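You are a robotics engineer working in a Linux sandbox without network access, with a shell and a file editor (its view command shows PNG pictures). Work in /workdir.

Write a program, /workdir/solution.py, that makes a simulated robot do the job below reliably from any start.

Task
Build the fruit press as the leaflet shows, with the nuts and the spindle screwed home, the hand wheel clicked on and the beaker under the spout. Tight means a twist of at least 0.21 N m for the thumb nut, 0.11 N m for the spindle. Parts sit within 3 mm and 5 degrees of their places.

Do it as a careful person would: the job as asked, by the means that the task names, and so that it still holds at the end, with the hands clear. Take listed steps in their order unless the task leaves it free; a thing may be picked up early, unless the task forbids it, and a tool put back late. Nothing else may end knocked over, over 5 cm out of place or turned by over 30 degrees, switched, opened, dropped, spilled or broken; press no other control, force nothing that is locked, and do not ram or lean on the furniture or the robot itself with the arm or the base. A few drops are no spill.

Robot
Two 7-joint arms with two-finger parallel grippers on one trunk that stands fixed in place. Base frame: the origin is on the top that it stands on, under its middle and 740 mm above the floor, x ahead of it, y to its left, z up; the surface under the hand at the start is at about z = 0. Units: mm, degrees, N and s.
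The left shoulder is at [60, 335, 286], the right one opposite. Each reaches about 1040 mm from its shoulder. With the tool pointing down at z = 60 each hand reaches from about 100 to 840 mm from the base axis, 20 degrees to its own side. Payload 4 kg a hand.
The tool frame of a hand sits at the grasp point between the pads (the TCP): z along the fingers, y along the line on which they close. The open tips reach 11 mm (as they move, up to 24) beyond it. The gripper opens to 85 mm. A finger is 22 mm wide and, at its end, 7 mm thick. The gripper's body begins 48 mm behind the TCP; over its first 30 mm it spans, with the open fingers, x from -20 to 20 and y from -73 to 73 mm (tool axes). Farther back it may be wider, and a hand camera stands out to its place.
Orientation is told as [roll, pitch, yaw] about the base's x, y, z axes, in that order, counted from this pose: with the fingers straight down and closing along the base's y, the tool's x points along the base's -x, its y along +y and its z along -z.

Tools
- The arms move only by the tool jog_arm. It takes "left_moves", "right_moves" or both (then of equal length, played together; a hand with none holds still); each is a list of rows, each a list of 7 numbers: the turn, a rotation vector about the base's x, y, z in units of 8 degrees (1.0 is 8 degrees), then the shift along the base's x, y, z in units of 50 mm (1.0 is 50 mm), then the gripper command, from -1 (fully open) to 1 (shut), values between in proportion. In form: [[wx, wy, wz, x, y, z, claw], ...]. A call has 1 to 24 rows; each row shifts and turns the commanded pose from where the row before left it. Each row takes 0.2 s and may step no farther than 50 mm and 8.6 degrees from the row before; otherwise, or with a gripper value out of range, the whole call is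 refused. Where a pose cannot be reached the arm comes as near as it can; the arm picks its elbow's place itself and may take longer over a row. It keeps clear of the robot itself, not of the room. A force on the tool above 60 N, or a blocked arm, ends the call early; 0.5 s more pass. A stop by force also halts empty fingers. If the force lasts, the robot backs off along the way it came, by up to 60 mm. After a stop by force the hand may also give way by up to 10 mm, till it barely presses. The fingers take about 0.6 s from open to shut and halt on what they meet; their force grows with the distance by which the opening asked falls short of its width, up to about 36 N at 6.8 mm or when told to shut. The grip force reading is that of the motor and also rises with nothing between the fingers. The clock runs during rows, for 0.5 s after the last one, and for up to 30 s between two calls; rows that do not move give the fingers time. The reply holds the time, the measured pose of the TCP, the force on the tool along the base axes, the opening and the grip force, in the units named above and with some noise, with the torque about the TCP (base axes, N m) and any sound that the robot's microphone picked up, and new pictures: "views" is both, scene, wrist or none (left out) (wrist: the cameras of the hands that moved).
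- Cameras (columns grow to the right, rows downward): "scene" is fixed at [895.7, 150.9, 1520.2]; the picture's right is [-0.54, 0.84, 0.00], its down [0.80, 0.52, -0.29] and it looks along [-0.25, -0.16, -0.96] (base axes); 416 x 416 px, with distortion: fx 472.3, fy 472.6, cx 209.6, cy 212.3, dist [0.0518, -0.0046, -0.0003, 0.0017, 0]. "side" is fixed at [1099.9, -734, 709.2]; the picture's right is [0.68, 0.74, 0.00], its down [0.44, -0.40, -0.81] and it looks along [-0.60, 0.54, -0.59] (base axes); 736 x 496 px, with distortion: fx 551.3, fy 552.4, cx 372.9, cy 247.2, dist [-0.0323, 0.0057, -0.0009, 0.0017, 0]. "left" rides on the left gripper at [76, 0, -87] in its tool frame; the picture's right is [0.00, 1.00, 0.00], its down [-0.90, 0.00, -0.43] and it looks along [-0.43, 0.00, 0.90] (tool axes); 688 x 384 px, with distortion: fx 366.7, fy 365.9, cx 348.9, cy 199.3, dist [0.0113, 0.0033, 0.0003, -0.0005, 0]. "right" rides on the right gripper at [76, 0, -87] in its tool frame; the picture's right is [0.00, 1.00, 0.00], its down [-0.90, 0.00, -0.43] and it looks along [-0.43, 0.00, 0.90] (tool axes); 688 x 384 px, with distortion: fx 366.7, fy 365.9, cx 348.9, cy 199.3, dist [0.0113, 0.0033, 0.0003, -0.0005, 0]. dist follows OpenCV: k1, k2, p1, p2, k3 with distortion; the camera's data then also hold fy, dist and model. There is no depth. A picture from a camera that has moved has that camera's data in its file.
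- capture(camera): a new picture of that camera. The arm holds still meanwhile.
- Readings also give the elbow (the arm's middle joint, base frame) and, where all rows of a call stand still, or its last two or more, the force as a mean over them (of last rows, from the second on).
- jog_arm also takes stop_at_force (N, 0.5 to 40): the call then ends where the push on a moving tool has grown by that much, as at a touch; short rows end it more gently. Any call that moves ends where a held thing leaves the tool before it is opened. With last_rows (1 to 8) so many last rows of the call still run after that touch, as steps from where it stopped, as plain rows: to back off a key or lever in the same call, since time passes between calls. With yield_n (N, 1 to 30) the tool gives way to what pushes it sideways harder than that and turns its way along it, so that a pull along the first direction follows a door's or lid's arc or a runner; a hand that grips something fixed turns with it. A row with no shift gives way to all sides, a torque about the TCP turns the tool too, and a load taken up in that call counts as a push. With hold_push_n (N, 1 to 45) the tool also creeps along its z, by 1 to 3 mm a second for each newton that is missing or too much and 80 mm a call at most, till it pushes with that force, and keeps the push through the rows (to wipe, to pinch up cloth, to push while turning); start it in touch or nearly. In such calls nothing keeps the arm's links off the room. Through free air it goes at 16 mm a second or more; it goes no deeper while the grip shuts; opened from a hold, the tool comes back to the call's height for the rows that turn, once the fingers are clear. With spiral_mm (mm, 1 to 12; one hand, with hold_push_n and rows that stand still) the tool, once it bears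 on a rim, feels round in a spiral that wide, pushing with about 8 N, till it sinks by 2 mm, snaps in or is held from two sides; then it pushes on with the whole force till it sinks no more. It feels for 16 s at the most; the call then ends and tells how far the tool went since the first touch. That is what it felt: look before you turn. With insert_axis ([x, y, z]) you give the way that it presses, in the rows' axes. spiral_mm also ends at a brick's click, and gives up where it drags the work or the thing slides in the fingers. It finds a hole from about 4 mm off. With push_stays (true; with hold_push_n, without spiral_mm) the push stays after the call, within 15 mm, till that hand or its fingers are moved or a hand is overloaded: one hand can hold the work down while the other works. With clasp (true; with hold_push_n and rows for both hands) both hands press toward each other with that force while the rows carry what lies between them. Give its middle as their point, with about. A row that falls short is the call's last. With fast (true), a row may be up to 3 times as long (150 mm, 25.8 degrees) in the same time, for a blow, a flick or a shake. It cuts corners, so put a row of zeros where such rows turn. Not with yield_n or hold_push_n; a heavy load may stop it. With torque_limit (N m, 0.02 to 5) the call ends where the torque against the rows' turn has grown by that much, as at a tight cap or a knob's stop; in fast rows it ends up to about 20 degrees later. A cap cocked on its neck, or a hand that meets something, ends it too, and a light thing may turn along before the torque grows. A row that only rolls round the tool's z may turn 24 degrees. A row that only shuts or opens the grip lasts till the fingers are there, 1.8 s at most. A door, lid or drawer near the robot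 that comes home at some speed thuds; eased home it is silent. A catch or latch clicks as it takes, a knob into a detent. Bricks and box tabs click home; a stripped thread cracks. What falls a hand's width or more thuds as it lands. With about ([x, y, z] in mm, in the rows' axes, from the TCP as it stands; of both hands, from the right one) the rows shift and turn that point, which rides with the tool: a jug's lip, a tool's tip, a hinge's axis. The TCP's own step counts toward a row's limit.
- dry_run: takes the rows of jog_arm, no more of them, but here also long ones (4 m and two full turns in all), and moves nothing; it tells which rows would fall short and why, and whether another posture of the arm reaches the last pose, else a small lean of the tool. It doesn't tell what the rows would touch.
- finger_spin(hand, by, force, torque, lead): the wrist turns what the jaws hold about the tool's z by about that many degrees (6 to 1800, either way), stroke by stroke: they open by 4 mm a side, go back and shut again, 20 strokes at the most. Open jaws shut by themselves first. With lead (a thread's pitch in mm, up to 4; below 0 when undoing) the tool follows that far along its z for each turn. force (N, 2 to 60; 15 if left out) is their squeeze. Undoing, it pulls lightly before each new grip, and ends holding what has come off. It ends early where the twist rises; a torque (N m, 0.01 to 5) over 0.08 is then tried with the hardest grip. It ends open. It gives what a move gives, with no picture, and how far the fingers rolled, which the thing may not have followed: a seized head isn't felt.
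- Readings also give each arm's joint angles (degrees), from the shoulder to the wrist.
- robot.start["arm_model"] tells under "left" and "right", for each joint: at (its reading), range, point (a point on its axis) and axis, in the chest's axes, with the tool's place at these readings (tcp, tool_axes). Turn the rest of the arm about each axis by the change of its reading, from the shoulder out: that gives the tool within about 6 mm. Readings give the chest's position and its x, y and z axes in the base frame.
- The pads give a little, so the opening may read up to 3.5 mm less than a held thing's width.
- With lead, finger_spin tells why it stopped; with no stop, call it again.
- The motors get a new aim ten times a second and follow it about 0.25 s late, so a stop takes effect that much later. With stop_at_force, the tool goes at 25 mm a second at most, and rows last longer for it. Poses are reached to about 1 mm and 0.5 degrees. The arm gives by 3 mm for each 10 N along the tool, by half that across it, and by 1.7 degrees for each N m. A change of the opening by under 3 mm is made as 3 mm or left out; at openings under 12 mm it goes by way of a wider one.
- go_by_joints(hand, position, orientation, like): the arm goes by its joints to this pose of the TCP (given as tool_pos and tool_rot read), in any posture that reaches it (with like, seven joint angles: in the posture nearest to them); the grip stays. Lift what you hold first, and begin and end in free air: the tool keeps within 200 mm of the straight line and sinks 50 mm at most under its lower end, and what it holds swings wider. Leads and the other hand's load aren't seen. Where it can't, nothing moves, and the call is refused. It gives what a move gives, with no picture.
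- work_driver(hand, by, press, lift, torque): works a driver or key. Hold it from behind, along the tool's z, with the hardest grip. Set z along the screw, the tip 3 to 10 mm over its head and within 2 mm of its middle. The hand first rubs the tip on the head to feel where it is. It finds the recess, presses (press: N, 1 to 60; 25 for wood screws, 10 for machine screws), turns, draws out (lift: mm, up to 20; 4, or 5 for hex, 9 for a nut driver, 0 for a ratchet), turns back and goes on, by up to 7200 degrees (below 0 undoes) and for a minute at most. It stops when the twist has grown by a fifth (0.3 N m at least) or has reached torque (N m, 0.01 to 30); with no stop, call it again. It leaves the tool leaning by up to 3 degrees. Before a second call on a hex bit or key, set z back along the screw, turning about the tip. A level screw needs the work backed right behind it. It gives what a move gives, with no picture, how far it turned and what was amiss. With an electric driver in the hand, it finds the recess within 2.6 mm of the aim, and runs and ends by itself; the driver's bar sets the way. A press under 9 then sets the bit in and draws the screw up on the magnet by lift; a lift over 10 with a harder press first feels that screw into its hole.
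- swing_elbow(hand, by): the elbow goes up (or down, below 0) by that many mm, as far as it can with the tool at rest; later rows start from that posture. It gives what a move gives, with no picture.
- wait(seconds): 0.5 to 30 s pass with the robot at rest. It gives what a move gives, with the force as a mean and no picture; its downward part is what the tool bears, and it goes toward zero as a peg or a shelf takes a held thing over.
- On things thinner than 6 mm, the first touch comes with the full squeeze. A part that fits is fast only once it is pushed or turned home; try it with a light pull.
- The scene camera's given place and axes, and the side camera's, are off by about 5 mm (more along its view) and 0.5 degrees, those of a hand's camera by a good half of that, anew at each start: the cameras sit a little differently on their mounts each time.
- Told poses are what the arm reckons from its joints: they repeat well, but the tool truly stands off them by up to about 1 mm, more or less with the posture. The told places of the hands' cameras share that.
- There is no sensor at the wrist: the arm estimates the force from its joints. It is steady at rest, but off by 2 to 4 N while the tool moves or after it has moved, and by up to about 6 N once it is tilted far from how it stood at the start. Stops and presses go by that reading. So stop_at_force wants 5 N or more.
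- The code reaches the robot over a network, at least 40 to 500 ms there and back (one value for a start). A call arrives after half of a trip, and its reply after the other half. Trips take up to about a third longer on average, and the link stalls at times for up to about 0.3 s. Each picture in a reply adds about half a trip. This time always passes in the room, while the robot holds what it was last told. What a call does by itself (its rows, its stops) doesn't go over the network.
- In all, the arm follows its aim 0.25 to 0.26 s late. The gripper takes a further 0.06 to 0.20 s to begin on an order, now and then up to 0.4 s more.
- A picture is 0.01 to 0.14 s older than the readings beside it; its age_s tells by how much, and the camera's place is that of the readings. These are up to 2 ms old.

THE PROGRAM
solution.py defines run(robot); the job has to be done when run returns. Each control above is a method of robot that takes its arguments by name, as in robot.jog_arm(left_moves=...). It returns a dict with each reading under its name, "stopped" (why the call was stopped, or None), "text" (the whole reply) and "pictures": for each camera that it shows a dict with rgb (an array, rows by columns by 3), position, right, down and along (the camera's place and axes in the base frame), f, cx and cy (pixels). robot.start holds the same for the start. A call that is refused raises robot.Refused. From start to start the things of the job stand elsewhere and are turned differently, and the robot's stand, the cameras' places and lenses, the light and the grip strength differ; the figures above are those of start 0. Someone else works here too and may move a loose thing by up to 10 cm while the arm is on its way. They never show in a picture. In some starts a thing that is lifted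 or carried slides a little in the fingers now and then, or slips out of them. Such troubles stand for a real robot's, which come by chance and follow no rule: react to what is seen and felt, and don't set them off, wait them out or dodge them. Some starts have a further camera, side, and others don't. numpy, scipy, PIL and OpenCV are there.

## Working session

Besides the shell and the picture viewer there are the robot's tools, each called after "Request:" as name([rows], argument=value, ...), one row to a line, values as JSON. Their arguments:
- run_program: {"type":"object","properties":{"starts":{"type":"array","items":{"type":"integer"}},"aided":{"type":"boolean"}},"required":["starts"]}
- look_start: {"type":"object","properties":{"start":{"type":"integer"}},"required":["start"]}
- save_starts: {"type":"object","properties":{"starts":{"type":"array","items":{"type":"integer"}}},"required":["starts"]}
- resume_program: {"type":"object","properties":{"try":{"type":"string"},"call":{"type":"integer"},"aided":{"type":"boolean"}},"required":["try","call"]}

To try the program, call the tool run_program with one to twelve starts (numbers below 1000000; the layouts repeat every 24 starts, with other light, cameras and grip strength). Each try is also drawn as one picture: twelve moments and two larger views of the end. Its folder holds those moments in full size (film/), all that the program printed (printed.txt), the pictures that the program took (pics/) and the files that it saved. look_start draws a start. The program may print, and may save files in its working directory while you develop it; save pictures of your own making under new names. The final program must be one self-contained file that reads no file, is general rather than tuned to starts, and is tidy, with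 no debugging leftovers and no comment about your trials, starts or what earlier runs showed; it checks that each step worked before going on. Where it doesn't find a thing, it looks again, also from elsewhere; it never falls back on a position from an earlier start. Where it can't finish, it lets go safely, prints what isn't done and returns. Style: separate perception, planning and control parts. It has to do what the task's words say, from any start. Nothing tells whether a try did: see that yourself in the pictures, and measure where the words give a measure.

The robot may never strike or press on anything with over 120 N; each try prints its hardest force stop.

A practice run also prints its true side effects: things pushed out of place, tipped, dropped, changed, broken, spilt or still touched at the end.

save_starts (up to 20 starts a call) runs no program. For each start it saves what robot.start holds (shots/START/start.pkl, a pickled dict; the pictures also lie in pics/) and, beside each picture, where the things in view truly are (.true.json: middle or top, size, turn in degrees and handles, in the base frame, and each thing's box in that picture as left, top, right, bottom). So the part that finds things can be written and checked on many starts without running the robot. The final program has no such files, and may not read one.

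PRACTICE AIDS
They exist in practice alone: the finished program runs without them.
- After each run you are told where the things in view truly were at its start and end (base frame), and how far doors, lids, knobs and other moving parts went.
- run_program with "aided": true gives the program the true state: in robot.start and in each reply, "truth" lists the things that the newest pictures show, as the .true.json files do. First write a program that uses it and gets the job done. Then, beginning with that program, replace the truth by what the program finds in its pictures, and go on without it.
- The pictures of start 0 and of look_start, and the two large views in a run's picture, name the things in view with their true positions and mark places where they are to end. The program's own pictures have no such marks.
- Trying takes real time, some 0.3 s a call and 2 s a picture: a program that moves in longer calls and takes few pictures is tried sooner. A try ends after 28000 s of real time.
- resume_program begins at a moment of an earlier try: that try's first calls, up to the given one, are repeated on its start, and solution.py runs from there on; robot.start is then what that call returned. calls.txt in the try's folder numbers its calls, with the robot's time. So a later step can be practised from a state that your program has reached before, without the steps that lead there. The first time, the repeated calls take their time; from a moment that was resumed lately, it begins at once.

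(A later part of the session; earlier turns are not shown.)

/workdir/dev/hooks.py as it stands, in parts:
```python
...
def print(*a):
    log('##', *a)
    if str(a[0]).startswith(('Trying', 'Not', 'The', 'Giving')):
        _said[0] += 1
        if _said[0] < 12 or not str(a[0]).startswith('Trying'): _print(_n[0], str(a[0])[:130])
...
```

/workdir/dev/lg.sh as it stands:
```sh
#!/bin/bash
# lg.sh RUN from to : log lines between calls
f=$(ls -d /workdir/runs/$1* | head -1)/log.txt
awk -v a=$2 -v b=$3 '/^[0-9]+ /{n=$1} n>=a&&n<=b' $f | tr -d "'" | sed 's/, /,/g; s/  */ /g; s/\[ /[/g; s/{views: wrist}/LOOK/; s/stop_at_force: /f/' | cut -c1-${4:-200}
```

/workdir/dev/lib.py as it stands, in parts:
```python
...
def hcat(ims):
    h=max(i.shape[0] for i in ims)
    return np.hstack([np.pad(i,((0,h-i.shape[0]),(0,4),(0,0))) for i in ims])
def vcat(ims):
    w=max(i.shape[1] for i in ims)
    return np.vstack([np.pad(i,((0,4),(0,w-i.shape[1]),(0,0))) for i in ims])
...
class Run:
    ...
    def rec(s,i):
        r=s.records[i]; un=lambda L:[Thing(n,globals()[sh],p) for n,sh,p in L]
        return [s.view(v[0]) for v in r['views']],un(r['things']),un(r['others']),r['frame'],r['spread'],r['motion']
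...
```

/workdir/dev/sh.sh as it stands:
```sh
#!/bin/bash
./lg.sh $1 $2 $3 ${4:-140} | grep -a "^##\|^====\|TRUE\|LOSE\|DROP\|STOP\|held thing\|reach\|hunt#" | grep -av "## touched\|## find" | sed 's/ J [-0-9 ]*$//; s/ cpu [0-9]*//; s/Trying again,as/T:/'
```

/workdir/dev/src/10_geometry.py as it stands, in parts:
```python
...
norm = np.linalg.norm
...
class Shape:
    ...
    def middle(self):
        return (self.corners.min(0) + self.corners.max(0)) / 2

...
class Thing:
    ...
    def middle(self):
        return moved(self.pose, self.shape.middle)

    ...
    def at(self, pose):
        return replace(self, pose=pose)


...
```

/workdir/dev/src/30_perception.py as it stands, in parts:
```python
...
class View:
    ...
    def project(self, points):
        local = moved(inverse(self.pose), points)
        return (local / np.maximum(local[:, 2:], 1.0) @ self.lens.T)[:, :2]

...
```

```bash
cd /workdir/dev; grep -a "fin0" ../runs/01[345]*/log.txt | sed 's/.*runs\///; s/\/log.txt//' | tr -d "'" | sed 's/, /,/g; s/np.float64//; s/ r\[[^]]*\]//' | grep -a "1.5" | grep -a "lead: (1.5)" | cut -c1-250 | head -70
```

```text
013_start25:282 t1094 l fin0 {by: 480,lead: (1.5),torque: 0.3} p[522.5,240.9,271.8] F[-0.2,-1.2,1.1] w41.9 j7=102  fingers rolled: 480.0 | strokes: 4
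013_start25:284 t1157 l fin0 {by: 1800,lead: (1.5),torque: 0.3} p[522.9,240.6,266.4] F[1.0,1.2,1.5] w41.9 j7=175  fingers rolled: 810.0 | strokes: 6
013_start25:285 t1238 l fin0 {by: 1800,lead: (1.5),torque: 0.3} p[522.7,240.3,262.6] F[0.4,0.4,0.9] w41.5 j7=105 the twist at the wrist rose to the torque asked for fingers rolled: 862.0 | strokes: 7
013_start25:286 t1250 l fin0 {by: 40,lead: (1.5),torque: 0.4} p[521.9,239.8,262.4] F[-0.9,0.0,0.9] w41.9 j7=113 the twist at the wrist rose to the torque asked for fingers rolled: 1.0 | strokes: 2
013_start26:311 t1120 l fin0 {by: 480,lead: (1.5),torque: 0.3} p[491.2,242.2,272.9] F[0.1,1.7,1.0] w41.9 j7=106  fingers rolled: 480.0 | strokes: 4
013_start26:313 t1184 l fin0 {by: 1800,lead: (1.5),torque: 0.3} p[491.6,242.4,265.1] F[0.8,0.1,1.2] w41.9 j7=175  fingers rolled: 810.0 | strokes: 6
013_start26:314 t1264 l fin0 {by: 1800,lead: (1.5),torque: 0.3} p[491.7,242.3,261.3] F[-0.8,0.5,1.7] w41.9 j7=111 the twist at the wrist rose to the torque asked for fingers rolled: 862.0 | strokes: 7
013_start26:315 t1277 l fin0 {by: 40,lead: (1.5),torque: 0.4} p[492.3,242.4,261.3] F[-0.3,0.9,0.9] w41.5 j7=126 the twist at the wrist rose to the torque asked for fingers rolled: 11.0 | strokes: 2
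013_start29:278 t1072 l fin0 {by: 480,lead: (1.5),torque: 0.3} p[477.9,257.9,272.8] F[0.6,1.0,2.0] w42.1 j7=107  fingers rolled: 480.0 | strokes: 4
013_start29:280 t1136 l fin0 {by: 1800,lead: (1.5),torque: 0.3} p[477.4,257.8,264.1] F[0.2,1.2,0.2] w42.1 j7=175  fingers rolled: 810.0 | strokes: 6
013_start29:281 t1217 l fin0 {by: 1800,lead: (1.5),torque: 0.3} p[476.7,257.7,258.6] F[0.0,0.4,0.2] w42.1 j7=120 the twist at the wrist rose to the torque asked for fingers rolled: 795.0 | strokes: 7
013_start29:282 t1230 l fin0 {by: 40,lead: (1.5),torque: 0.4} p[476.6,257.9,258.7] F[1.4,-1.1,-0.2] w42.1 j7=140 the twist at the wrist rose to the torque asked for fingers rolled: 18.0 | strokes: 2
013_start30:283 t1085 l fin0 {by: 480,lead: (1.5),torque: 0.3} p[531.9,264.1,272.0] F[0.5,0.7,-1.3] w42.1 j7=98  fingers rolled: 480.0 | strokes: 4
013_start30:285 t1148 l fin0 {by: 1800,lead: (1.5),torque: 0.3} p[533.1,263.5,266.4] F[0.5,-0.1,-2.5] w42.1 j7=176  fingers rolled: 810.0 | strokes: 6
013_start30:286 t1227 l fin0 {by: 1800,lead: (1.5),torque: 0.3} p[532.0,264.1,261.1] F[2.3,-1.9,-0.9] w42.1 j7=106 the twist at the wrist rose to the torque asked for fingers rolled: 861.0 | strokes: 7
013_start30:287 t1239 l fin0 {by: 40,lead: (1.5),torque: 0.4} p[532.8,264.2,261.1] F[-0.9,-1.3,-2.7] w42.1 j7=118 the twist at the wrist rose to the torque asked for fingers rolled: 1.0 | strokes: 2
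013_start32:296 t1052 l fin0 {by: 480,lead: (1.5),torque: 0.3} p[534.2,275.4,272.2] F[0.4,-0.9,1.5] w41.9 j7=111  fingers rolled: 480.0 | strokes: 4
013_start32:298 t1114 l fin0 {by: 1800,lead: (1.5),torque: 0.3} p[534.0,274.3,266.3] F[-0.8,0.9,0.9] w41.6 j7=176  fingers rolled: 800.0 | strokes: 5
013_start32:299 t1173 l fin0 {by: 1800,lead: (1.5),torque: 0.3} p[533.7,274.8,263.1] F[0.5,1.5,0.4] w41.6 j7=176  fingers rolled: 720.0 | strokes: 5
013_start32:300 t1198 l fin0 {by: 1800,lead: (1.5),torque: 0.3} p[534.0,274.2,261.4] F[0.8,0.1,0.0] w41.9 j7=108 the twist at the wrist rose to the torque asked for fingers rolled: 144.0 | strokes: 3
013_start32:301 t1213 l fin0 {by: 40,lead: (1.5),torque: 0.4} p[533.7,274.2,261.3] F[-0.5,1.1,0.2] w41.6 j7=139 the twist at the wrist rose to the torque asked for fingers rolled: 28.0 | strokes: 2
015_start49:563 t2506 l fin0 {by: 480,lead: (1.5),torque: 0.3} p[522.8,240.9,272.6] F[1.9,-0.8,2.3] w42.0  fingers rolled: 480.0 | strokes: 4 J -16 30 -44 82 21 76 103
015_start49:565 t2569 l fin0 {by: 1800,lead: (1.5),torque: 0.3} p[522.9,240.2,266.3] F[1.8,-0.4,2.2] w42.0  fingers rolled: 810.0 | strokes: 6 J -28 44 -76 82 42 86 175
015_start49:566 t2650 l fin0 {by: 1800,lead: (1.5),torque: 0.3} p[523.1,240.7,262.7] F[0.3,-0.4,1.9] w42.0 the twist at the wrist rose to the torque asked for fingers rolled: 861.0 | strokes: 7 J -20 33 -51 82 25 77 106
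015_start49:567 t2662 l fin0 {by: 40,lead: (1.5),torque: 0.4} p[523.8,241.1,262.8] F[-0.2,0.1,1.6] w42.0 the twist at the wrist rose to the torque asked for fingers rolled: 2.0 | strokes: 2 J -21 34 -54 82 27 78 119
015_start51:490 t2078 l fin0 {by: 480,lead: (1.5),torque: 0.3} p[556.8,241.3,272.9] F[0.5,0.5,1.3] w42.0  fingers rolled: 480.0 | strokes: 4 J -12 33 -38 75 20 78 108
015_start51:492 t2140 l fin0 {by: 1800,lead: (1.5),torque: 0.3} p[557.8,241.3,266.5] F[-0.2,1.2,0.9] w42.0  fingers rolled: 800.0 | strokes: 5 J -22 42 -64 75 37 84 176
015_start51:493 t2220 l fin0 {by: 1800,lead: (1.5),torque: 0.3} p[557.8,241.7,263.0] F[-0.1,0.6,1.3] w42.0 the twist at the wrist rose to the torque asked for fingers rolled: 862.0 | strokes: 7 J -14 35 -42 75 22 79 117
015_start51:494 t2232 l fin0 {by: 40,lead: (1.5),torque: 0.4} p[557.8,241.5,262.6] F[-0.9,2.0,1.8] w42.0 the twist at the wrist rose to the torque asked for fingers rolled: 2.0 | strokes: 2 J -15 36 -46 75 25 80 132
015_start52:629 t3129 l fin0 {by: 480,lead: (1.5),torque: 0.3} p[537.1,271.6,268.7] F[-0.2,-0.8,0.6] w42.0  fingers rolled: 480.0 | strokes: 4 J -16 30 -38 81 18 75 84
015_start52:631 t3192 l fin0 {by: 1800,lead: (1.5),torque: 0.3} p[535.7,272.2,270.4] F[0.1,-1.5,0.2] w42.0  fingers rolled: 830.0 | strokes: 6 J -30 43 -73 80 41 85 175
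015_start52:632 t3252 l fin0 {by: 1800,lead: (1.5),torque: 0.3} p[536.5,272.4,271.2] F[-1.4,-1.4,0.3] w42.0  fingers rolled: 720.0 | strokes: 5 J -31 43 -74 80 42 86 175
015_start52:633 t3311 l fin0 {by: 1800,lead: (1.5),torque: 0.3} p[536.1,271.1,272.7] F[-0.8,-0.3,0.8] w42.0  fingers rolled: 720.0 | strokes: 5 J -30 43 -74 80 41 86 176
015_start52:634 t3370 l fin0 {by: 1800,lead: (1.5),torque: 0.3} p[537.5,269.4,272.5] F[0.2,-0.9,1.1] w42.0  fingers rolled: 720.0 | strokes: 5 J -30 44 -74 80 42 86 175
015_start52:635 t3430 l fin0 {by: 1800,lead: (1.5),torque: 0.3} p[537.0,271.9,273.1] F[1.3,-1.5,1.3] w42.0  fingers rolled: 720.0 | strokes: 5 J -31 45 -77 80 43 87 175
015_start52:686 t3686 l fin0 {by: 480,lead: (1.5),torque: 0.3} p[536.7,270.9,269.4] F[-0.1,-1.9,-0.1] w42.0  fingers rolled: 480.0 | strokes: 4 J 1 26 -10 80 4 75 86
015_start52:688 t3751 l fin0 {by: 1800,lead: (1.5),torque: 0.3} p[535.2,270.6,268.9] F[0.4,-1.8,1.7] w42.0  fingers rolled: 840.0 | strokes: 6 J -30 43 -73 80 42 86 175
015_start52:689 t3810 l fin0 {by: 1800,lead: (1.5),torque: 0.3} p[536.6,269.8,268.7] F[0.0,-2.7,0.0] w42.0  fingers rolled: 720.0 | strokes: 5 J -30 44 -74 80 42 86 175
015_start52:690 t3882 l fin0 {by: 1800,lead: (1.5),torque: 0.3} p[536.8,270.5,270.3] F[0.6,-1.7,0.8] w42.0  fingers rolled: 900.0 | strokes: 6 J -29 44 -73 79 42 88 175
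015_start52:691 t3942 l fin0 {by: 1800,lead: (1.5),torque: 0.3} p[536.7,269.7,271.2] F[-0.4,-2.1,-0.5] w42.0  fingers rolled: 720.0 | strokes: 5 J -30 44 -74 79 42 87 176
015_start54:534 t2361 l fin0 {by: 480,lead: (1.5),torque: 0.3} p[530.1,264.1,272.5] F[0.4,1.0,-0.1] w42.0  fingers rolled: 480.0 | strokes: 4 J -20 30 -44 82 20 76 112
015_start54:536 t2424 l fin0 {by: 1800,lead: (1.5),torque: 0.3} p[530.7,264.0,265.7] F[-1.8,1.0,-1.2] w42.0  fingers rolled: 800.0 | strokes: 5 J -30 41 -71 82 39 83 176
015_start54:537 t2483 l fin0 {by: 1800,lead: (1.5),torque: 0.3} p[530.6,264.5,263.2] F[0.1,-0.3,-0.9] w42.0  fingers rolled: 720.0 | strokes: 5 J -30 42 -72 82 39 83 176
015_start54:538 t2509 l fin0 {by: 1800,lead: (1.5),torque: 0.3} p[531.5,265.2,263.4] F[0.4,1.0,0.0] w42.0 the twist at the wrist rose to the torque asked for fingers rolled: 144.0 | strokes: 3 J -22 33 -49 82 24 76 116
015_start54:539 t2522 l fin0 {by: 40,lead: (1.5),torque: 0.4} p[532.6,264.9,263.3] F[-0.9,-0.3,-1.1] w41.7 the twist at the wrist rose to the torque asked for fingers rolled: 12.0 | strokes: 2 J -23 34 -53 81 27 78 132
015_start66:533 t2630 l fin0 {by: 480,lead: (1.5),torque: 0.3} p[492.2,264.7,272.1] F[2.3,0.5,-0.7] w42.2  fingers rolled: 480.0 | strokes: 4 J -24 26 -48 89 20 73 106
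015_start66:559 t2777 l fin0 {by: 480,lead: (1.5),torque: 0.3} p[491.6,263.7,273.6] F[2.4,-1.1,-0.4] w42.2  fingers rolled: 480.0 | strokes: 3 J -16 23 -35 88 14 73 121
015_start66:561 t2840 l fin0 {by: 1800,lead: (1.5),torque: 0.3} p[492.0,264.3,266.6] F[3.2,0.5,-1.4] w41.4  fingers rolled: 800.0 | strokes: 5 J -36 43 -82 89 42 84 175
015_start66:562 t2899 l fin0 {by: 1800,lead: (1.5),torque: 0.3} p[491.6,264.6,263.6] F[2.0,0.0,-0.8] w41.4  fingers rolled: 720.0 | strokes: 5 J -35 43 -81 89 42 85 175
015_start66:563 t2934 l fin0 {by: 1800,lead: (1.5),torque: 0.3} p[491.9,264.1,263.3] F[2.6,1.2,-0.5] w42.2 the twist at the wrist rose to the torque asked for fingers rolled: 143.0 | strokes: 4 J -19 25 -42 89 18 72 71
015_start66:564 t2948 l fin0 {by: 40,lead: (1.5),torque: 0.4} p[492.5,264.8,263.3] F[0.0,1.6,-0.8] w42.2 the twist at the wrist rose to the torque asked for fingers rolled: 21.0 | strokes: 2 J -22 27 -47 89 21 73 92
```

```bash
cd /workdir/dev; grep -a "TRUE cross beam\|DROP\|hunt beam\|seated beam\|TRUE plunger\|seated plunger\|Giving" ../runs/015_start52/log.txt | cut -c1-150 | tail -40; for s in 48 49 50 51 53 54 55 56 57 65 66; do echo $s; grep -a "TRUE cross beam" ../runs/015_start$s/log.txt | tail -1; done; cat ../runs/015_start52/printed.txt | tail -30
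```

```text
DROPS [1, 6, 9, 11, 14, 16] jam 12
DROP stave [728.3 -71.   33.3]
DROP stave [667.  -26.7 128. ]
DROP brass hoop [483.5  55.9 257.8]
   TRUE plunger [538.0, 272.0, 256.0] yaw 108.0 tilt 0
   TRUE plunger [536.0, 272.0, 141.0] yaw 108.0 tilt 0
## seated plunger True [-0.4  0.5  2.9] [-0.1  1.2 -0. ]
DROP beam [679.2 500.7 279.3]
   TRUE cross beam [684.0, 525.0, 10.0] yaw 12.0 tilt 180
## hunt beam 274 [685. 525.   9.] 1
   TRUE cross beam [536.0, 272.0, 280.0] yaw -91.0 tilt 180
   TRUE cross beam [537.0, 271.0, 225.0] yaw -91.0 tilt 180
## seated beam True [ 0.4 -1.1  1.7] [-0.8  0.5  0.1]
## Giving up on a step: the spindle could not be put in its place
48
   TRUE cross beam [381.0, -100.0, 225.0] yaw -47.0 tilt 0
49
   TRUE cross beam [523.0, 241.0, 225.0] yaw -86.0 tilt 0
50
   TRUE cross beam [492.0, 243.0, 225.0] yaw -77.0 tilt 0
51
   TRUE cross beam [557.0, 241.0, 225.0] yaw -89.0 tilt 0
53
   TRUE cross beam [478.0, 259.0, 225.0] yaw -90.0 tilt 0
54
   TRUE cross beam [531.0, 264.0, 225.0] yaw -92.0 tilt 0
55
   TRUE cross beam [477.0, 255.0, 225.0] yaw -98.0 tilt 0
56
57
   TRUE cross beam [531.0, 250.0, 225.0] yaw -80.0 tilt 0
65
   TRUE cross beam [526.0, 251.0, 225.0] yaw -96.0 tilt 0
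66
   TRUE cross beam [492.0, 263.0, 225.0] yaw -89.0 tilt 0
52 Trying again, as the left arm was stopped: a drop was injected.
108 Trying again, as the left arm does not get to where it is sent.
128 Trying again, as the stave is not held as it should be.
138 Trying again, as the left arm does not get to where it is sent.
154 Trying again, as the stave is not held as it should be.
176 Trying again, as the stave is not held as it should be.
198 Trying again, as the stave is not held as it should be.
269 Trying again, as the left arm was stopped: a drop was injected.
355 Trying again, as the left arm was stopped: a drop was injected.
412 Trying again, as the left arm was stopped: a drop was injected.
454 Trying again, as a jam was injected.
694 Giving up on a step:
697 Not fitted: spindle, wheel, beaker.
built 14 calls 697 real 8016 cpu 475
```

```bash
cd /workdir/dev; ./sh.sh 015_start52 405 445; grep -a "TRUE.*hoop.*tilt 1[0-9][0-9]" ../runs/01[45]*/log.txt | cut -c1-140 | head -20; ls ../runs/015_start52/pics | wc -l
```

```text
## grip beam 32.1
DROP beam [679.2 500.7 279.3]
## T: the left arm was stopped: a drop was injected.
==== step 11 beam EMPTY at call 412
 LOSE beam [678.8 500.5 289.4]
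==== step 11 beam SEARCH beam False at call 415
 TRUE cross beam [684.0,525.0,10.0] yaw 12.0 tilt 180
 TRUE thumb nut [679.0,466.0,13.0] yaw 147.0 tilt 65
 hunt#3
## hunt beam 274 [685. 525. 9.] 1
 LOSE nut [645.8 466.5 12. ]
 hunt#4
## hunt nut 67 [679. 465. 12.] 65
==== step 11 beam TRANSFER at call 423
## PLAN beam left 0.31 32 0.0 base
## grip beam 32.1
 TRUE cross beam [536.0,272.0,280.0] yaw -91.0 tilt 180
436 t1179 l jog5 {f7} p[537.0,269.6,252.4] r[0.0,-0.6,88.9] F[-2.1,-1.7,0.1] w32.1 STOP5: force
 TRUE cross beam [537.0,271.0,225.0] yaw -91.0 tilt 180
## seated beam True [0.4 -1.1 1.7] [-0.8 0.5 0.1]
==== step 12 nut TRANSFER at call 440
## PLAN nut left 0.0 29.5 0.0 base
340
```

```bash
cd /workdir/dev; export OMP_NUM_THREADS=1; cat > t46.py <<'E'
from lib import *
ims=[]
for name in ('015_start52','015_start54'):
    R=Run(name); row=[]
    ids=[i for i,r in enumerate(R.records) if r['things'][0][0]=='beam' and r['views'][0][3] is not None]
    seen=set()
    for i in ids[::-1]:
        V,T,O,fr,sp,mo=R.rec(i); v=V[0]
        if v.number in seen or norm(v.pose[:3,3]-T[0].middle)>300: continue
        seen.add(v.number); t=T[0].at(mo@T[0].pose)
        print(name,v.number,t.middle)
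        c=v.project(t.middle[None])[0].astype(int); x0,y0=np.clip(c-[130,70],0,[688-260,384-140])
        row.append(cv2.resize(v.rgb[y0:y0+140,x0:x0+260,::-1],None,fx=1.7,fy=1.7,interpolation=cv2.INTER_CUBIC).clip(0,255).astype(np.uint8))
    ims.append(vcat(row[:5]))
cv2.imwrite('/workdir/tmp/a.png',hcat(ims))
E
python3 t46.py
```

```text
015_start52 440 [536.95 270.5  226.67]
015_start52 433 [536.49 272.73 280.05]
015_start52 427 [753.37 539.    10.  ]
015_start52 425 [752.97 539.3   10.  ]
015_start52 406 [722.92 650.65  10.  ]
015_start52 404 [722.63 650.44  10.  ]
015_start54 351 [529.97 263.9  227.56]
015_start54 344 [529.56 262.21 290.34]
015_start54 338 [725.63 672.74  10.  ]
015_start54 336 [725.33 672.95  10.  ]
015_start54 316 [722.23 672.64  10.  ]
015_start54 314 [721.32 671.58  10.  ]
```

View /workdir/tmp/a.png

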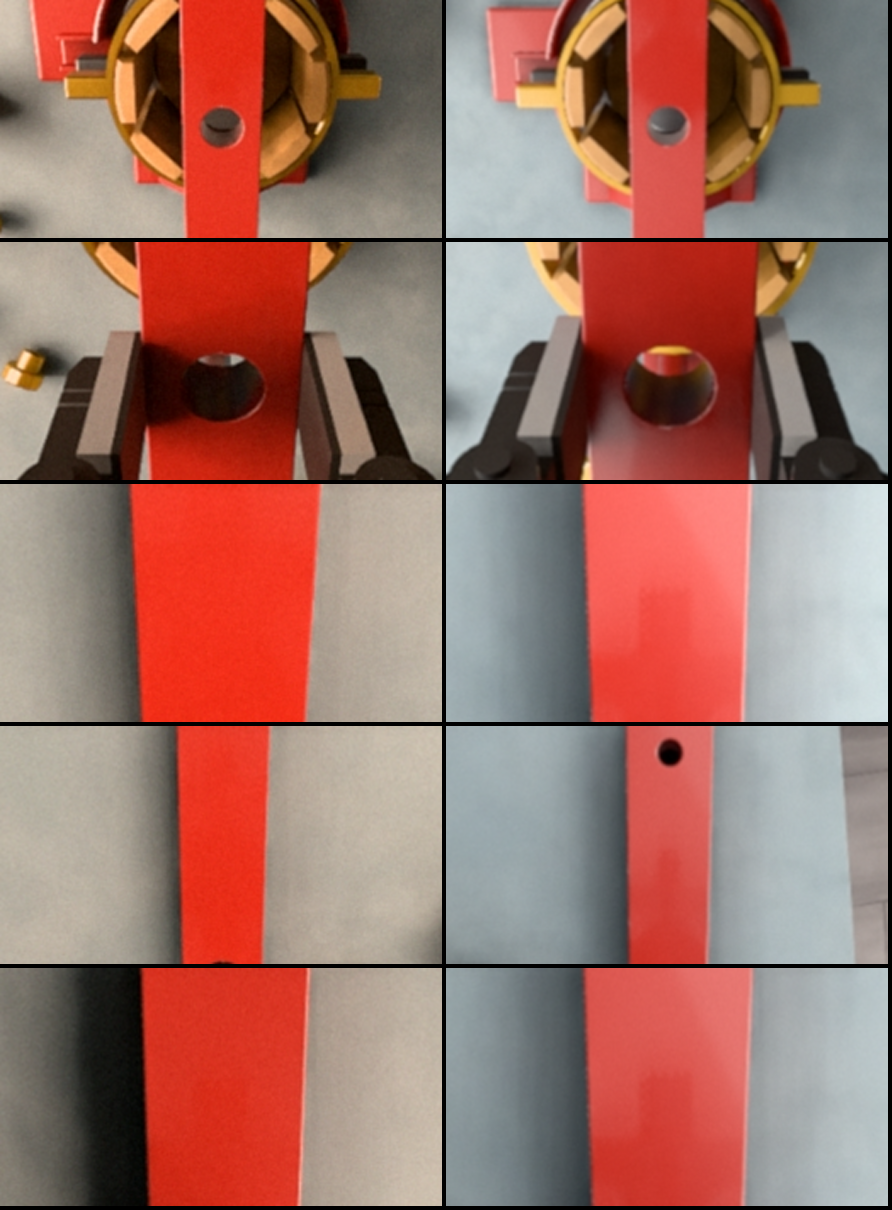

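```bash
cd /workdir/dev; grep -a "Giving\|Trying" ../runs/015_start55/log.txt | cut -c1-120 | tail -12; grep -an "step 12\|step 13" ../runs/015_start55/log.txt | head -3;  grep -a "step 12\|step 13" ../runs/015_start55/log.txt | tail -1; echo; grep -a "step 16" ../runs/015_start66/log.txt
```

```text
## Trying again, as the left arm does not get to where it is sent.
## Trying again, as the right arm does not get to where it is sent.
## Trying again, as the left arm does not get to where it is sent.
## Trying again, as the right arm does not get to where it is sent.
## Giving up on a step: the stave could not be put in its place
## Trying again, as the left arm does not get to where it is sent.
## Trying again, as the left arm does not get to where it is sent.
## Trying again, as the left arm does not get to where it is sent.
## Trying again, as the left arm does not get to where it is sent.
## Trying again, as the left arm does not get to where it is sent.
## Trying again, as the left arm was stopped: a drop was injected.
## Trying again, as the left arm does not get to where it is sent.
1171:==== step 12 nut TRANSFER at call 605 cpu 1380
1189:==== step 12 nut EMPTY at call 616 cpu 1382
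1194:==== step 12 nut SEARCH nut False at call 619 cpu 1382
==== step 13 nut SEARCH nut False at call 693 cpu 1419

==== step 16 beaker TRANSFER at call 586 cpu 417
==== step 16 beaker SEARCH beaker False at call 589 cpu 420
```

```bash
cd /workdir/dev; ./sh.sh 015_start55 605 720 | cut -c1-150; echo; ./lg.sh 015_start66 584 640 210 | cut -c1-210 | head -60
```

```text
 TRUE cross beam [477.0,255.0,225.0] yaw -98.0 tilt 0
## seated beam True [0.2 -1.4 2.9] [-1. 0.3 0.1]
==== step 12 nut TRANSFER at call 605
## PLAN nut left 0.0 29.5 0.0 base
## grip nut 29.2
DROP nut [584.8 365.1 67.3]
## T: the left arm was stopped: a drop was injected.
==== step 12 nut EMPTY at call 616
 LOSE nut [584.8 365.1 79.3]
==== step 12 nut SEARCH nut False at call 619
 TRUE thumb nut [624.0,330.0,12.0] yaw -4.0 tilt 180
 hunt#6
## hunt nut 85 [623. 330. 11.] 179
==== step 12 nut TRANSFER at call 628
## PLAN nut left 0.0 29.5 0.0 base
## grip nut 29.6
 TRUE thumb nut [463.0,153.0,292.0] yaw 75.0 tilt 0
642 t1994 l jog6 {f7} p[463.9,154.2,272.2] r[0.0,0.1,157.5] F[-1.0,-0.4,1.0] w29.6 STOP6: force
650 t2183 l jog21 p[464.0,154.2,306.3] r[-0.2,-0.3,-77.6] F[0.1,-1.2,-1.4] w41.1 left hand out of reach,approached as far as the arm can: ro
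## T: the left arm does not get to where it is sent.
==== step 12 nut TRANSFER at call 650
## PLAN nut left 0.02 29.5 0.0 base
651 t2184 l jog5 p[461.9,153.2,315.7] r[0.2,-0.5,-77.2] F[-1.7,-1.1,0.4] w62.6 left hand out of reach,approached as far as the arm can: row 
 TRUE thumb nut [464.0,154.0,247.0] yaw 49.0 tilt 0
## grip nut 29.6
 TRUE thumb nut [463.0,154.0,290.0] yaw -141.0 tilt 0
666 t2425 l jog6 {f7} p[464.0,153.7,273.4] r[0.6,0.0,-37.5] F[-0.1,-2.3,2.9] w29.2 STOP5: force
667 t2427 l jog5 {f13} p[464.0,153.7,273.4] r[0.7,0.1,-37.5] F[0.4,-1.3,3.6] w29.6 STOP5: force
## pushed 1.7
 TRUE thumb nut [464.0,154.0,247.0] yaw -167.0 tilt 0
## seated nut True [0.5 0. 0.6] [0.2 0.2 -0. ]
==== step 13 nut TRANSFER at call 677
## PLAN nut left 14.89 17 2.25 None
## grip nut 16.0
 TRUE thumb nut [642.0,521.0,52.0] yaw -166.0 tilt 91
691 t2664 l jog13 {f7} p[636.4,542.9,23.8] r[0.3,49.9,105.1] F[2.4,-1.8,2.7] w16.0 STOP8: force
 LOSE nut [642.6 518. 14.5]
==== step 13 nut SEARCH nut False at call 693
 TRUE thumb nut [640.0,517.0,15.0] yaw -165.0 tilt 90

584 t2994 l jog5 p[492.2,265.4,328.2] r[-0.2,0.3,-143.8] F[-0.4,1.8,-1.1] w71.4 J 0 18 -13 81 4 81 -49
585 t2995 l jog4 p[491.4,264.3,358.9] r[-0.4,-0.1,-147.8] F[3.3,0.7,-1.6] w71.4 J -1 18 -13 76 4 87 -45
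586 t2996 l jog1 LOOK p[491.4,264.5,358.6] r[-0.4,-0.1,-147.7] F[3.1,0.5,-1.5] w71.4 J -1 18 -13 76 4 87 -45
 fit#299 v586 wheelx1 sup 0.64 ext 103 d[-0.8 -0.6 -0.1] [-0. -0.4 0.3] -> [491.4 264.1 260.9] 32.5 mid[491.3 264.1 275.4]
## seated wheel True [-0.4 -0.9 -0.1] [0.2 -0.3 0.3]
==== step 16 beaker TRANSFER at call 586 cpu 417
## PLAN beaker left 1.57 45 1.13 base
587 t3004 l jog24 p[719.6,199.1,345.4] r[-11.6,-17.6,76.4] F[2.1,1.3,-0.1] w77.5 J 12 48 -27 32 40 94 81
588 t3006 l jog7 p[719.2,198.7,104.3] r[0.0,-17.0,74.8] F[3.1,-2.3,0.4] w77.5 J 11 64 -26 44 41 81 73
589 t3007 l jog1 LOOK p[719.4,199.0,105.1] r[-0.1,-16.9,74.8] F[3.1,-1.6,0.2] w77.5 J 11 64 -26 44 41 81 73
 TRUE juice beaker [727.0,312.0,24.0] yaw 121.0 tilt 0
 fit#300 v589 beakerx1 sup 0.02 ext 84 d[-0.2 -0.3 0. ] [0. 0. 0.] -> [731.4 244.4 0. ] -105.0 mid[731.4 244.4 23.6]
 LOSE beaker [731.6 244.2 23.6]
## Trying again,as the beaker is not where it should be.
==== step 16 beaker SEARCH beaker False at call 589 cpu 420
590 t3012 l jog18 p[613.1,198.0,291.8] r[-5.0,-5.9,32.4] F[2.1,-1.6,-0.8] w77.5 J -9 38 -47 67 30 79 114
591 t3013 l jog1 LOOK p[612.9,198.0,293.1] r[-5.0,-5.9,32.4] F[2.7,-1.5,-0.6] w85.1 J -9 38 -47 66 30 79 114
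592 t3016 l jog15 p[645.8,172.0,299.1] r[-22.6,12.1,109.7] F[2.2,-0.4,-1.3] w85.1 J -1 27 -28 82 24 51 34
593 t3017 l jog1 LOOK p[645.8,171.8,299.1] r[-22.6,12.1,109.6] F[2.0,-0.5,-1.2] w85.1 J -1 27 -28 82 24 51 34
594 t3022 l jog19 p[630.4,342.5,285.8] r[30.6,16.1,-123.1] F[3.1,-2.6,-2.5] w85.1 J -10 17 -6 101 -11 29 -40
595 t3023 l jog1 LOOK p[630.4,342.4,285.8] r[30.5,16.2,-123.2] F[3.1,-2.6,-2.7] w85.1 J -10 17 -6 101 -11 29 -40
596 t3027 l jog16 p[629.8,319.8,292.9] r[5.1,-5.9,-48.1] F[1.6,0.6,-1.8] w85.1 J 10 31 16 68 -10 74 -126
597 t3027 l jog1 LOOK p[630.7,319.9,292.6] r[5.1,-5.9,-48.1] F[1.3,0.4,-1.0] w85.1 J 9 31 16 68 -10 74 -126
Traceback (most recent call last):
 File "solution.py",line 2419,in run
 try: job.run()
 ~~~~~~~^^
 File "solution.py",line 2305,in run
 self.build()
 ~~~~~~~~~~^^
 File "solution.py",line 2473,in _build_on
 try: return _build(self)
 ~~~~~~^^^^^^
 File "solution.py",line 2286,in build
 self.advance()
 ~~~~~~~~~~~~^^
 File "solution.py",line 2412,in _hook_advance
 return _advance(self)
 File "solution.py",line 2273,in advance
 self.lookout.search(self.scene.missing())
 ~~~~~~~~~~~~~~~~~~~^^^^^^^^^^^^^^^^^^^^^^
 File "solution.py",line 2000,in search
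 self.seek(thing,thing.middle)
 ~~~~~~~~~^^^^^^^^^^^^^^^^^^^^^
 File "solution.py",line 1981,in seek
 scene.hunt(views,thing,place)
 ~~~~~~~~~~^^^^^^^^^^^^^^^^^^^^^
 File "solution.py",line 1197,in hunt
 merit,pose = hunt(views,part,np.vstack(self.colours[part.name]),self.known(),place,guesses)
 ~~~~^^^^^^^^^^^^^^^^^^^^^^^^^^^^^^^^^^^^^^^^^^^^^^^^^^^^^^^^^^^^^^^^^^^^^^^^^^^^^^^
 File "solution.py",line 2371,in hunt
 _quiet[0] = 1; r = _hunt(views,part,colours,known,place,guesses); _quiet[0] = 0
 ~~~~~^^^^^^^^^^^^^^^^^^^^^^^^^^^^^^^^^^^^^^^^^^^^^
 File "solution.py",line 1020,in hunt
 poses = volume.poses(shape,10)
 File "solution.py",line 988,in poses
 trial = (rotations * Rotation.from_rotvec(twists / levers) if free else spins(twists / shape.radius) * rotations,
 ~~~~~~~~~~^~~~~~~~~~~~~~~~~~~~~~~~~~~~~~~~~~~~~~~
 File "scipy/spatial/transform/_rotation.pyx",line 2684,in scipy.spatial.transform._rotation.Rotation.__mul__
ValueError: Expected equal number of rotations in both or a single rotation in either object,got 161 rotations in first and 300 rotations in second object.
```

```bash
cd /workdir/dev; grep -ah "out of reach\|would meet" ../runs/015*/log.txt | sed 's/.* w[0-9.]* //' | sed 's/[0-9]\+/N/g' | cut -c1-330 | sed 's/ J [-N ]*$//' | sort | uniq -c | sort -rn | head -20; grep -a "out of reach\|would meet" ../runs/015*/log.txt | sed 's/.*runs\///; s/\/log.txt//' | tr -d "'" | sed 's/, /,/g; s/ F\[[^]]*\]//; s/hand out of reach,approached as far as the arm can//' | cut -c1-300 | head -50
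```

```text
     66  left hand out of reach, approached as far as the arm can: row N (row N: joint N at its end (N is at the shoulder); short by N.N mm and N.N degrees)
     20  left hand out of reach, approached as far as the arm can: row N (row N: joint N, N at its end (N is at the shoulder); short by N.N mm and N.N degrees)
      7  left hand out of reach, approached as far as the arm can: row N (row N: the arm would meet the robot's body; short by N.N mm and N.N degrees)
      6  right hand out of reach, approached as far as the arm can: row N (row N: the arm would meet the robot's body; short by N.N mm and N.N degrees)
      1 STOPN: it sank and bears again, or is held from two sides left hand out of reach, approached as far as the arm can: row N (row N: joint N at its end (N is at the shoulder); short by N.N mm and N.N degrees) | the left tool went since the first touch: [-N.N, -N.N, -N.N]
      1  left hand out of reach, approached as far as the arm can: row N (row N: joint N at its end (N is at the shoulder); short by N.N mm and N.N degrees) | heard: thud
015_start49:67 t233 l jog9  p[681.3,-97.3,226.5] r[-0.4,16.2,99.0] w9.9  left : row 4 (row 4: joint 4 at its end (1 is at the shoulder); short by 8.0 mm and 0.0 degrees) J 29 71 -16 1 4 97 49
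015_start49:85 t269 l jog24  p[680.8,-97.9,225.7] r[-0.6,16.1,98.6] w9.9  left : row 6 (row 6: joint 4 at its end (1 is at the shoulder); short by 9.0 mm and 0.0 degrees) J 29 71 -14 2 2 97 49
015_start49:86 t270 l jog10  p[679.1,-96.4,239.2] r[-0.8,16.6,98.6] w9.9  left : row 2 (row 2: joint 4 at its end (1 is at the shoulder); short by 22.0 mm and 0.0 degrees) J 29 69 -15 2 2 97 49
015_start49:499 t1915 l jog24  p[515.0,341.7,308.5] r[0.2,-0.1,-50.0] w41.1  left : row 8 (row 8: joint 6,7 at its end (1 is at the shoulder); short by 3.0 mm and 8.0 degrees) J -37 65 -116 80 67 117 176
015_start49:500 t1917 l jog5  p[512.5,340.0,318.5] r[0.6,-0.5,-49.7] w61.2  left : row 2 (row 2: joint 6,7 at its end (1 is at the shoulder); short by 21.0 mm and 0.0 degrees) J -37 64 -116 79 67 118 175
015_start50:146 t432 l jog24  p[689.5,-19.8,226.5] r[-0.4,15.9,79.9] w9.9  left : row 6 (row 6: joint 4 at its end (1 is at the shoulder); short by 8.0 mm and 0.0 degrees) J 22 70 -13 2 -3 103 73
015_start50:147 t434 l jog15  p[687.7,-18.5,239.0] r[-0.8,16.1,79.9] w9.9  left : row 2 (row 2: joint 4 at its end (1 is at the shoulder); short by 8.0 mm and 0.0 degrees) J 22 69 -11 2 -5 104 73
015_start50:164 t463 l jog24  p[690.4,-20.0,225.1] r[-0.5,16.0,79.6] w9.9  left : row 6 (row 6: joint 4 at its end (1 is at the shoulder); short by 8.0 mm and 0.0 degrees) J 22 71 -11 1 -5 104 74
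015_start50:165 t464 l jog15  p[688.2,-19.0,238.5] r[-0.9,16.4,79.5] w9.9  left : row 2 (row 2: joint 4 at its end (1 is at the shoulder); short by 8.0 mm and 0.0 degrees) J 22 69 -8 2 -8 104 73
015_start50:182 t493 l jog24  p[690.1,-19.8,225.4] r[-0.5,16.1,79.3] w9.9  left : row 6 (row 6: joint 4 at its end (1 is at the shoulder); short by 8.0 mm and 0.0 degrees) J 22 71 -9 1 -7 104 74
015_start50:183 t494 l jog15  p[688.2,-18.2,238.1] r[-0.8,16.1,79.3] w9.9  left : row 2 (row 2: joint 4 at its end (1 is at the shoulder); short by 8.0 mm and 0.0 degrees) J 22 69 -7 2 -9 104 74
015_start50:200 t521 l jog24  p[689.1,-19.9,225.9] r[-0.4,16.1,79.3] w9.9  left : row 6 (row 6: joint 4 at its end (1 is at the shoulder); short by 8.0 mm and 0.0 degrees) J 22 71 -8 1 -8 104 74
015_start50:201 t523 l jog15  p[687.1,-19.2,239.9] r[-0.9,16.1,79.3] w9.9  left : row 2 (row 2: joint 4 at its end (1 is at the shoulder); short by 8.0 mm and 0.0 degrees) J 22 69 -5 2 -11 104 74
015_start50:218 t550 l jog24  p[690.8,-20.3,219.2] r[-0.2,16.0,79.9] w9.9  left : row 5 (row 5: joint 4 at its end (1 is at the shoulder); short by 8.0 mm and 0.0 degrees) J 22 71 -4 2 -12 103 74
015_start50:219 t552 l jog15  p[688.3,-19.3,232.1] r[-0.5,16.1,79.8] w9.9  left : row 2 (row 2: joint 4 at its end (1 is at the shoulder); short by 8.0 mm and 0.0 degrees) J 22 70 -1 2 -15 104 73
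015_start50:236 t580 l jog24  p[689.4,-19.2,225.1] r[-0.4,15.9,79.3] w9.9  left : row 6 (row 6: joint 4 at its end (1 is at the shoulder); short by 8.0 mm and 0.0 degrees) J 22 70 -2 2 -14 103 74
015_start50:237 t581 l jog15  p[687.9,-19.0,238.2] r[-1.0,15.9,79.3] w9.9  left : row 2 (row 2: joint 4 at its end (1 is at the shoulder); short by 8.0 mm and 0.0 degrees) J 22 69 1 2 -17 104 74
015_start50:254 t610 l jog24  p[689.3,-19.0,226.8] r[-0.3,15.9,79.9] w9.9  left : row 6 (row 6: joint 4 at its end (1 is at the shoulder); short by 8.0 mm and 0.0 degrees) J 22 70 1 2 -17 104 73
015_start50:255 t612 l jog15  p[687.6,-18.1,238.7] r[-0.7,15.9,79.9] w9.9  left : row 2 (row 2: joint 4 at its end (1 is at the shoulder); short by 8.0 mm and 0.0 degrees) J 22 69 6 2 -22 104 73
015_start50:273 t647 l jog24  p[689.9,-20.7,225.1] r[0.4,-16.0,-100.2] w9.9  left : row 6 (row 6: joint 4 at its end (1 is at the shoulder); short by 9.0 mm and 0.0 degrees) J 23 70 37 2 -52 104 -106
015_start50:274 t649 l jog12  p[688.3,-19.5,238.9] r[1.0,-16.1,-100.5] w9.9  left : row 2 (row 2: joint 4 at its end (1 is at the shoulder); short by 8.0 mm and 0.0 degrees) J 23 69 43 2 -59 105 -106
015_start50:292 t683 l jog24  p[690.3,-18.4,225.9] r[-0.1,16.3,80.2] w9.9  left : row 6 (row 6: joint 4 at its end (1 is at the shoulder); short by 8.0 mm and 0.0 degrees) J 22 70 29 2 -45 104 73
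015_start50:293 t685 l jog12  p[688.8,-18.2,238.6] r[-0.8,16.0,80.0] w9.9  left : row 2 (row 2: joint 4 at its end (1 is at the shoulder); short by 8.0 mm and 0.0 degrees) J 23 69 31 2 -47 105 73
015_start50:312 t718 l jog24  p[690.1,-18.0,226.2] r[0.4,-16.1,-100.6] w9.9  left : row 6 (row 6: joint 4 at its end (1 is at the shoulder); short by 8.0 mm and 0.0 degrees) J 23 70 45 2 -61 105 -106
015_start50:313 t720 l jog12  p[688.2,-17.7,239.0] r[0.9,-16.1,-100.6] w9.9  left : row 2 (row 2: joint 4 at its end (1 is at the shoulder); short by 8.0 mm and 0.0 degrees) J 23 69 48 2 -64 105 -106
015_start50:347 t789 l jog23  p[698.4,29.9,211.2] r[-0.1,5.9,79.9] w9.9  left : row 5 (row 5: joint 4 at its end (1 is at the shoulder); short by 16.0 mm and 0.0 degrees) J 24 70 58 2 -63 107 76
015_start50:408 t986 l jog24  p[697.9,29.9,213.0] r[-0.2,5.8,79.8] w9.9  left : row 5 (row 5: joint 4 at its end (1 is at the shoulder); short by 15.0 mm and 0.0 degrees) J 23 70 28 2 -34 107 76
015_start50:409 t988 l jog22  p[696.2,30.4,222.8] r[-0.5,6.0,79.8] w9.9  left : row 1 (row 1: joint 4 at its end (1 is at the shoulder); short by 11.0 mm and 0.0 degrees) J 23 69 30 2 -35 107 76
015_start50:427 t1022 l jog24  p[696.9,29.1,217.0] r[0.2,-6.2,-100.0] w9.9  left : row 5 (row 5: joint 4 at its end (1 is at the shoulder); short by 9.0 mm and 0.0 degrees) J 23 70 46 2 -52 107 -104
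015_start50:428 t1023 l jog24  p[696.1,30.1,227.4] r[0.6,-6.4,-100.0] w9.9  left : row 1 (row 1: joint 4 at its end (1 is at the shoulder); short by 11.0 mm and 0.0 degrees) J 23 69 46 1 -52 108 -104
015_start50:431 t1031 l jog24  p[696.4,29.7,227.1] r[-7.4,-5.0,-12.5] w9.9  left : row 18 (row 18: joint 7 at its end (1 is at the shoulder); short by 0.0 mm and 6.0 degrees) J 36 66 78 30 -76 101 -175
015_start50:432 t1032 l jog24  p[696.3,29.9,226.8] r[-7.4,-5.0,-11.5] w9.9  left : row 1 (row 1: joint 7 at its end (1 is at the shoulder); short by 1.0 mm and 7.0 degrees) J 37 68 89 30 -86 104 -175
015_start50:433 t1033 l jog12  p[696.4,30.1,226.7] r[-7.4,-5.0,-11.0] w9.9  left : row 1 (row 1: joint 7 at its end (1 is at the shoulder); short by 1.0 mm and 7.0 degrees) J 37 68 89 31 -85 104 -176
015_start51:450 t1564 l jog24  p[553.0,342.9,306.4] r[0.7,-0.2,-44.0] w41.2  left : row 7 (row 7: joint 6,7 at its end (1 is at the shoulder); short by 3.0 mm and 8.0 degrees) J -33 66 -113 73 72 118 175
015_start51:451 t1566 l jog5  p[551.6,341.7,316.4] r[0.5,-0.5,-43.5] w62.4  left : row 2 (row 2: joint 6,7 at its end (1 is at the shoulder); short by 22.0 mm and 0.0 degrees) J -33 65 -113 72 71 118 175
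015_start52:106 t338 l jog24  p[717.1,-15.9,227.8] r[-0.4,16.1,97.3] w9.9  left : row 6 (row 6: joint 4 at its end (1 is at the shoulder); short by 8.0 mm and 0.0 degrees) J 22 71 -11 1 -3 100 57
015_start52:107 t339 l jog24  p[715.7,-15.4,236.7] r[-0.7,16.2,97.3] w9.9  left : row 2 (row 2: joint 4 at its end (1 is at the shoulder); short by 15.0 mm and 0.0 degrees) J 22 70 -10 2 -4 99 57
015_start52:490 t1749 l jog24  p[532.3,169.3,306.7] r[0.0,-0.5,-63.2] w41.2  left : row 8 (row 8: joint 6,7 at its end (1 is at the shoulder); short by 2.0 mm and 7.0 degrees) J -12 66 -113 71 72 118 176
015_start52:492 t1751 l jog5  p[529.6,168.1,316.3] r[0.3,-0.8,-63.2] w62.0  left : row 2 (row 2: joint 6,7 at its end (1 is at the shoulder); short by 22.0 mm and 0.0 degrees) J -12 65 -113 70 72 118 175
015_start52:557 t2474 l jog23  p[538.2,373.8,304.4] r[0.2,-0.3,-42.5] w40.5  left : row 5 (row 5: joint 6,7 at its end (1 is at the shoulder); short by 2.0 mm and 8.0 degrees) J -38 66 -114 75 70 117 175
015_start52:558 t2475 l jog5  p[536.9,371.4,314.0] r[0.3,-0.3,-42.5] w61.2  left : row 2 (row 2: joint 6,7 at its end (1 is at the shoulder); short by 22.0 mm and 0.0 degrees) J -38 65 -114 74 70 118 176
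015_start53:276 t878 l jog24  p[672.5,-23.0,212.1] r[0.0,6.3,78.9] w10.1  left : row 5 (row 5: joint 4 at its end (1 is at the shoulder); short by 14.0 mm and 0.0 degrees) J 27 71 -26 1 20 106 72
015_start53:277 t878 l jog3  p[671.7,-22.2,222.2] r[-0.4,6.4,78.9] w10.1  left : row 1 (row 1: joint 4 at its end (1 is at the shoulder); short by 11.0 mm and 0.0 degrees) J 27 71 -26 1 20 106 72
015_start54:131 t416 l jog24  p[712.8,51.1,226.8] r[0.1,11.9,84.9] w9.9  left : row 6 (row 6: joint 4 at its end (1 is at the shoulder); short by 8.0 mm and 0.0 degrees) J 18 70 1 1 -13 106 74
015_start54:132 t418 l jog24  p[712.0,51.1,234.7] r[-0.3,11.9,84.9] w9.9  left : row 3 (row 3: joint 4 at its end (1 is at the shoulder); short by 15.0 mm and 0.0 degrees) J 18 69 2 2 -14 106 74
015_start54:136 t430 l jog24  p[686.3,-0.1,235.1] r[-8.2,-12.0,-39.8] w9.9  left : row 1 (row 1: joint 7 at its end (1 is at the shoulder); short by 3.0 mm and 6.0 degrees) J 9 71 -96 33 78 96 175
015_start54:137 t431 l jog14  p[686.4,-0.1,234.8] r[-8.0,-12.2,-41.0] w9.9  left : row 1 (row 1: joint 7 at its end (1 is at the shoulder); short by 3.0 mm and 7.0 degrees) J 10 74 -108 33 89 100 176
015_start54:139 t434 l jog24  p[685.5,0.5,242.3] r[-8.0,-12.2,-41.0] w9.9  left : row 2 (row 2: joint 7 at its end (1 is at the shoulder); short by 3.0 mm and 0.0 degrees) J 11 75 -113 32 94 102 176
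015_start54:443 t1671 l jog24  p[532.4,365.2,308.2] r[0.5,-0.6,-44.5] w41.1  left : row 7 (row 7: joint 6,7 at its end (1 is at the shoulder); short by 2.0 mm and 5.0 degrees) J -38 66 -115 77 70 117 176
015_start54:445 t1673 l jog5  p[530.4,362.9,316.9] r[0.5,-0.5,-44.4] w62.1  left : row 2 (row 2: joint 6,7 at its end (1 is at the shoulder); short by 21.0 mm and 0.0 degrees) J -38 64 -115 76 69 118 176
```

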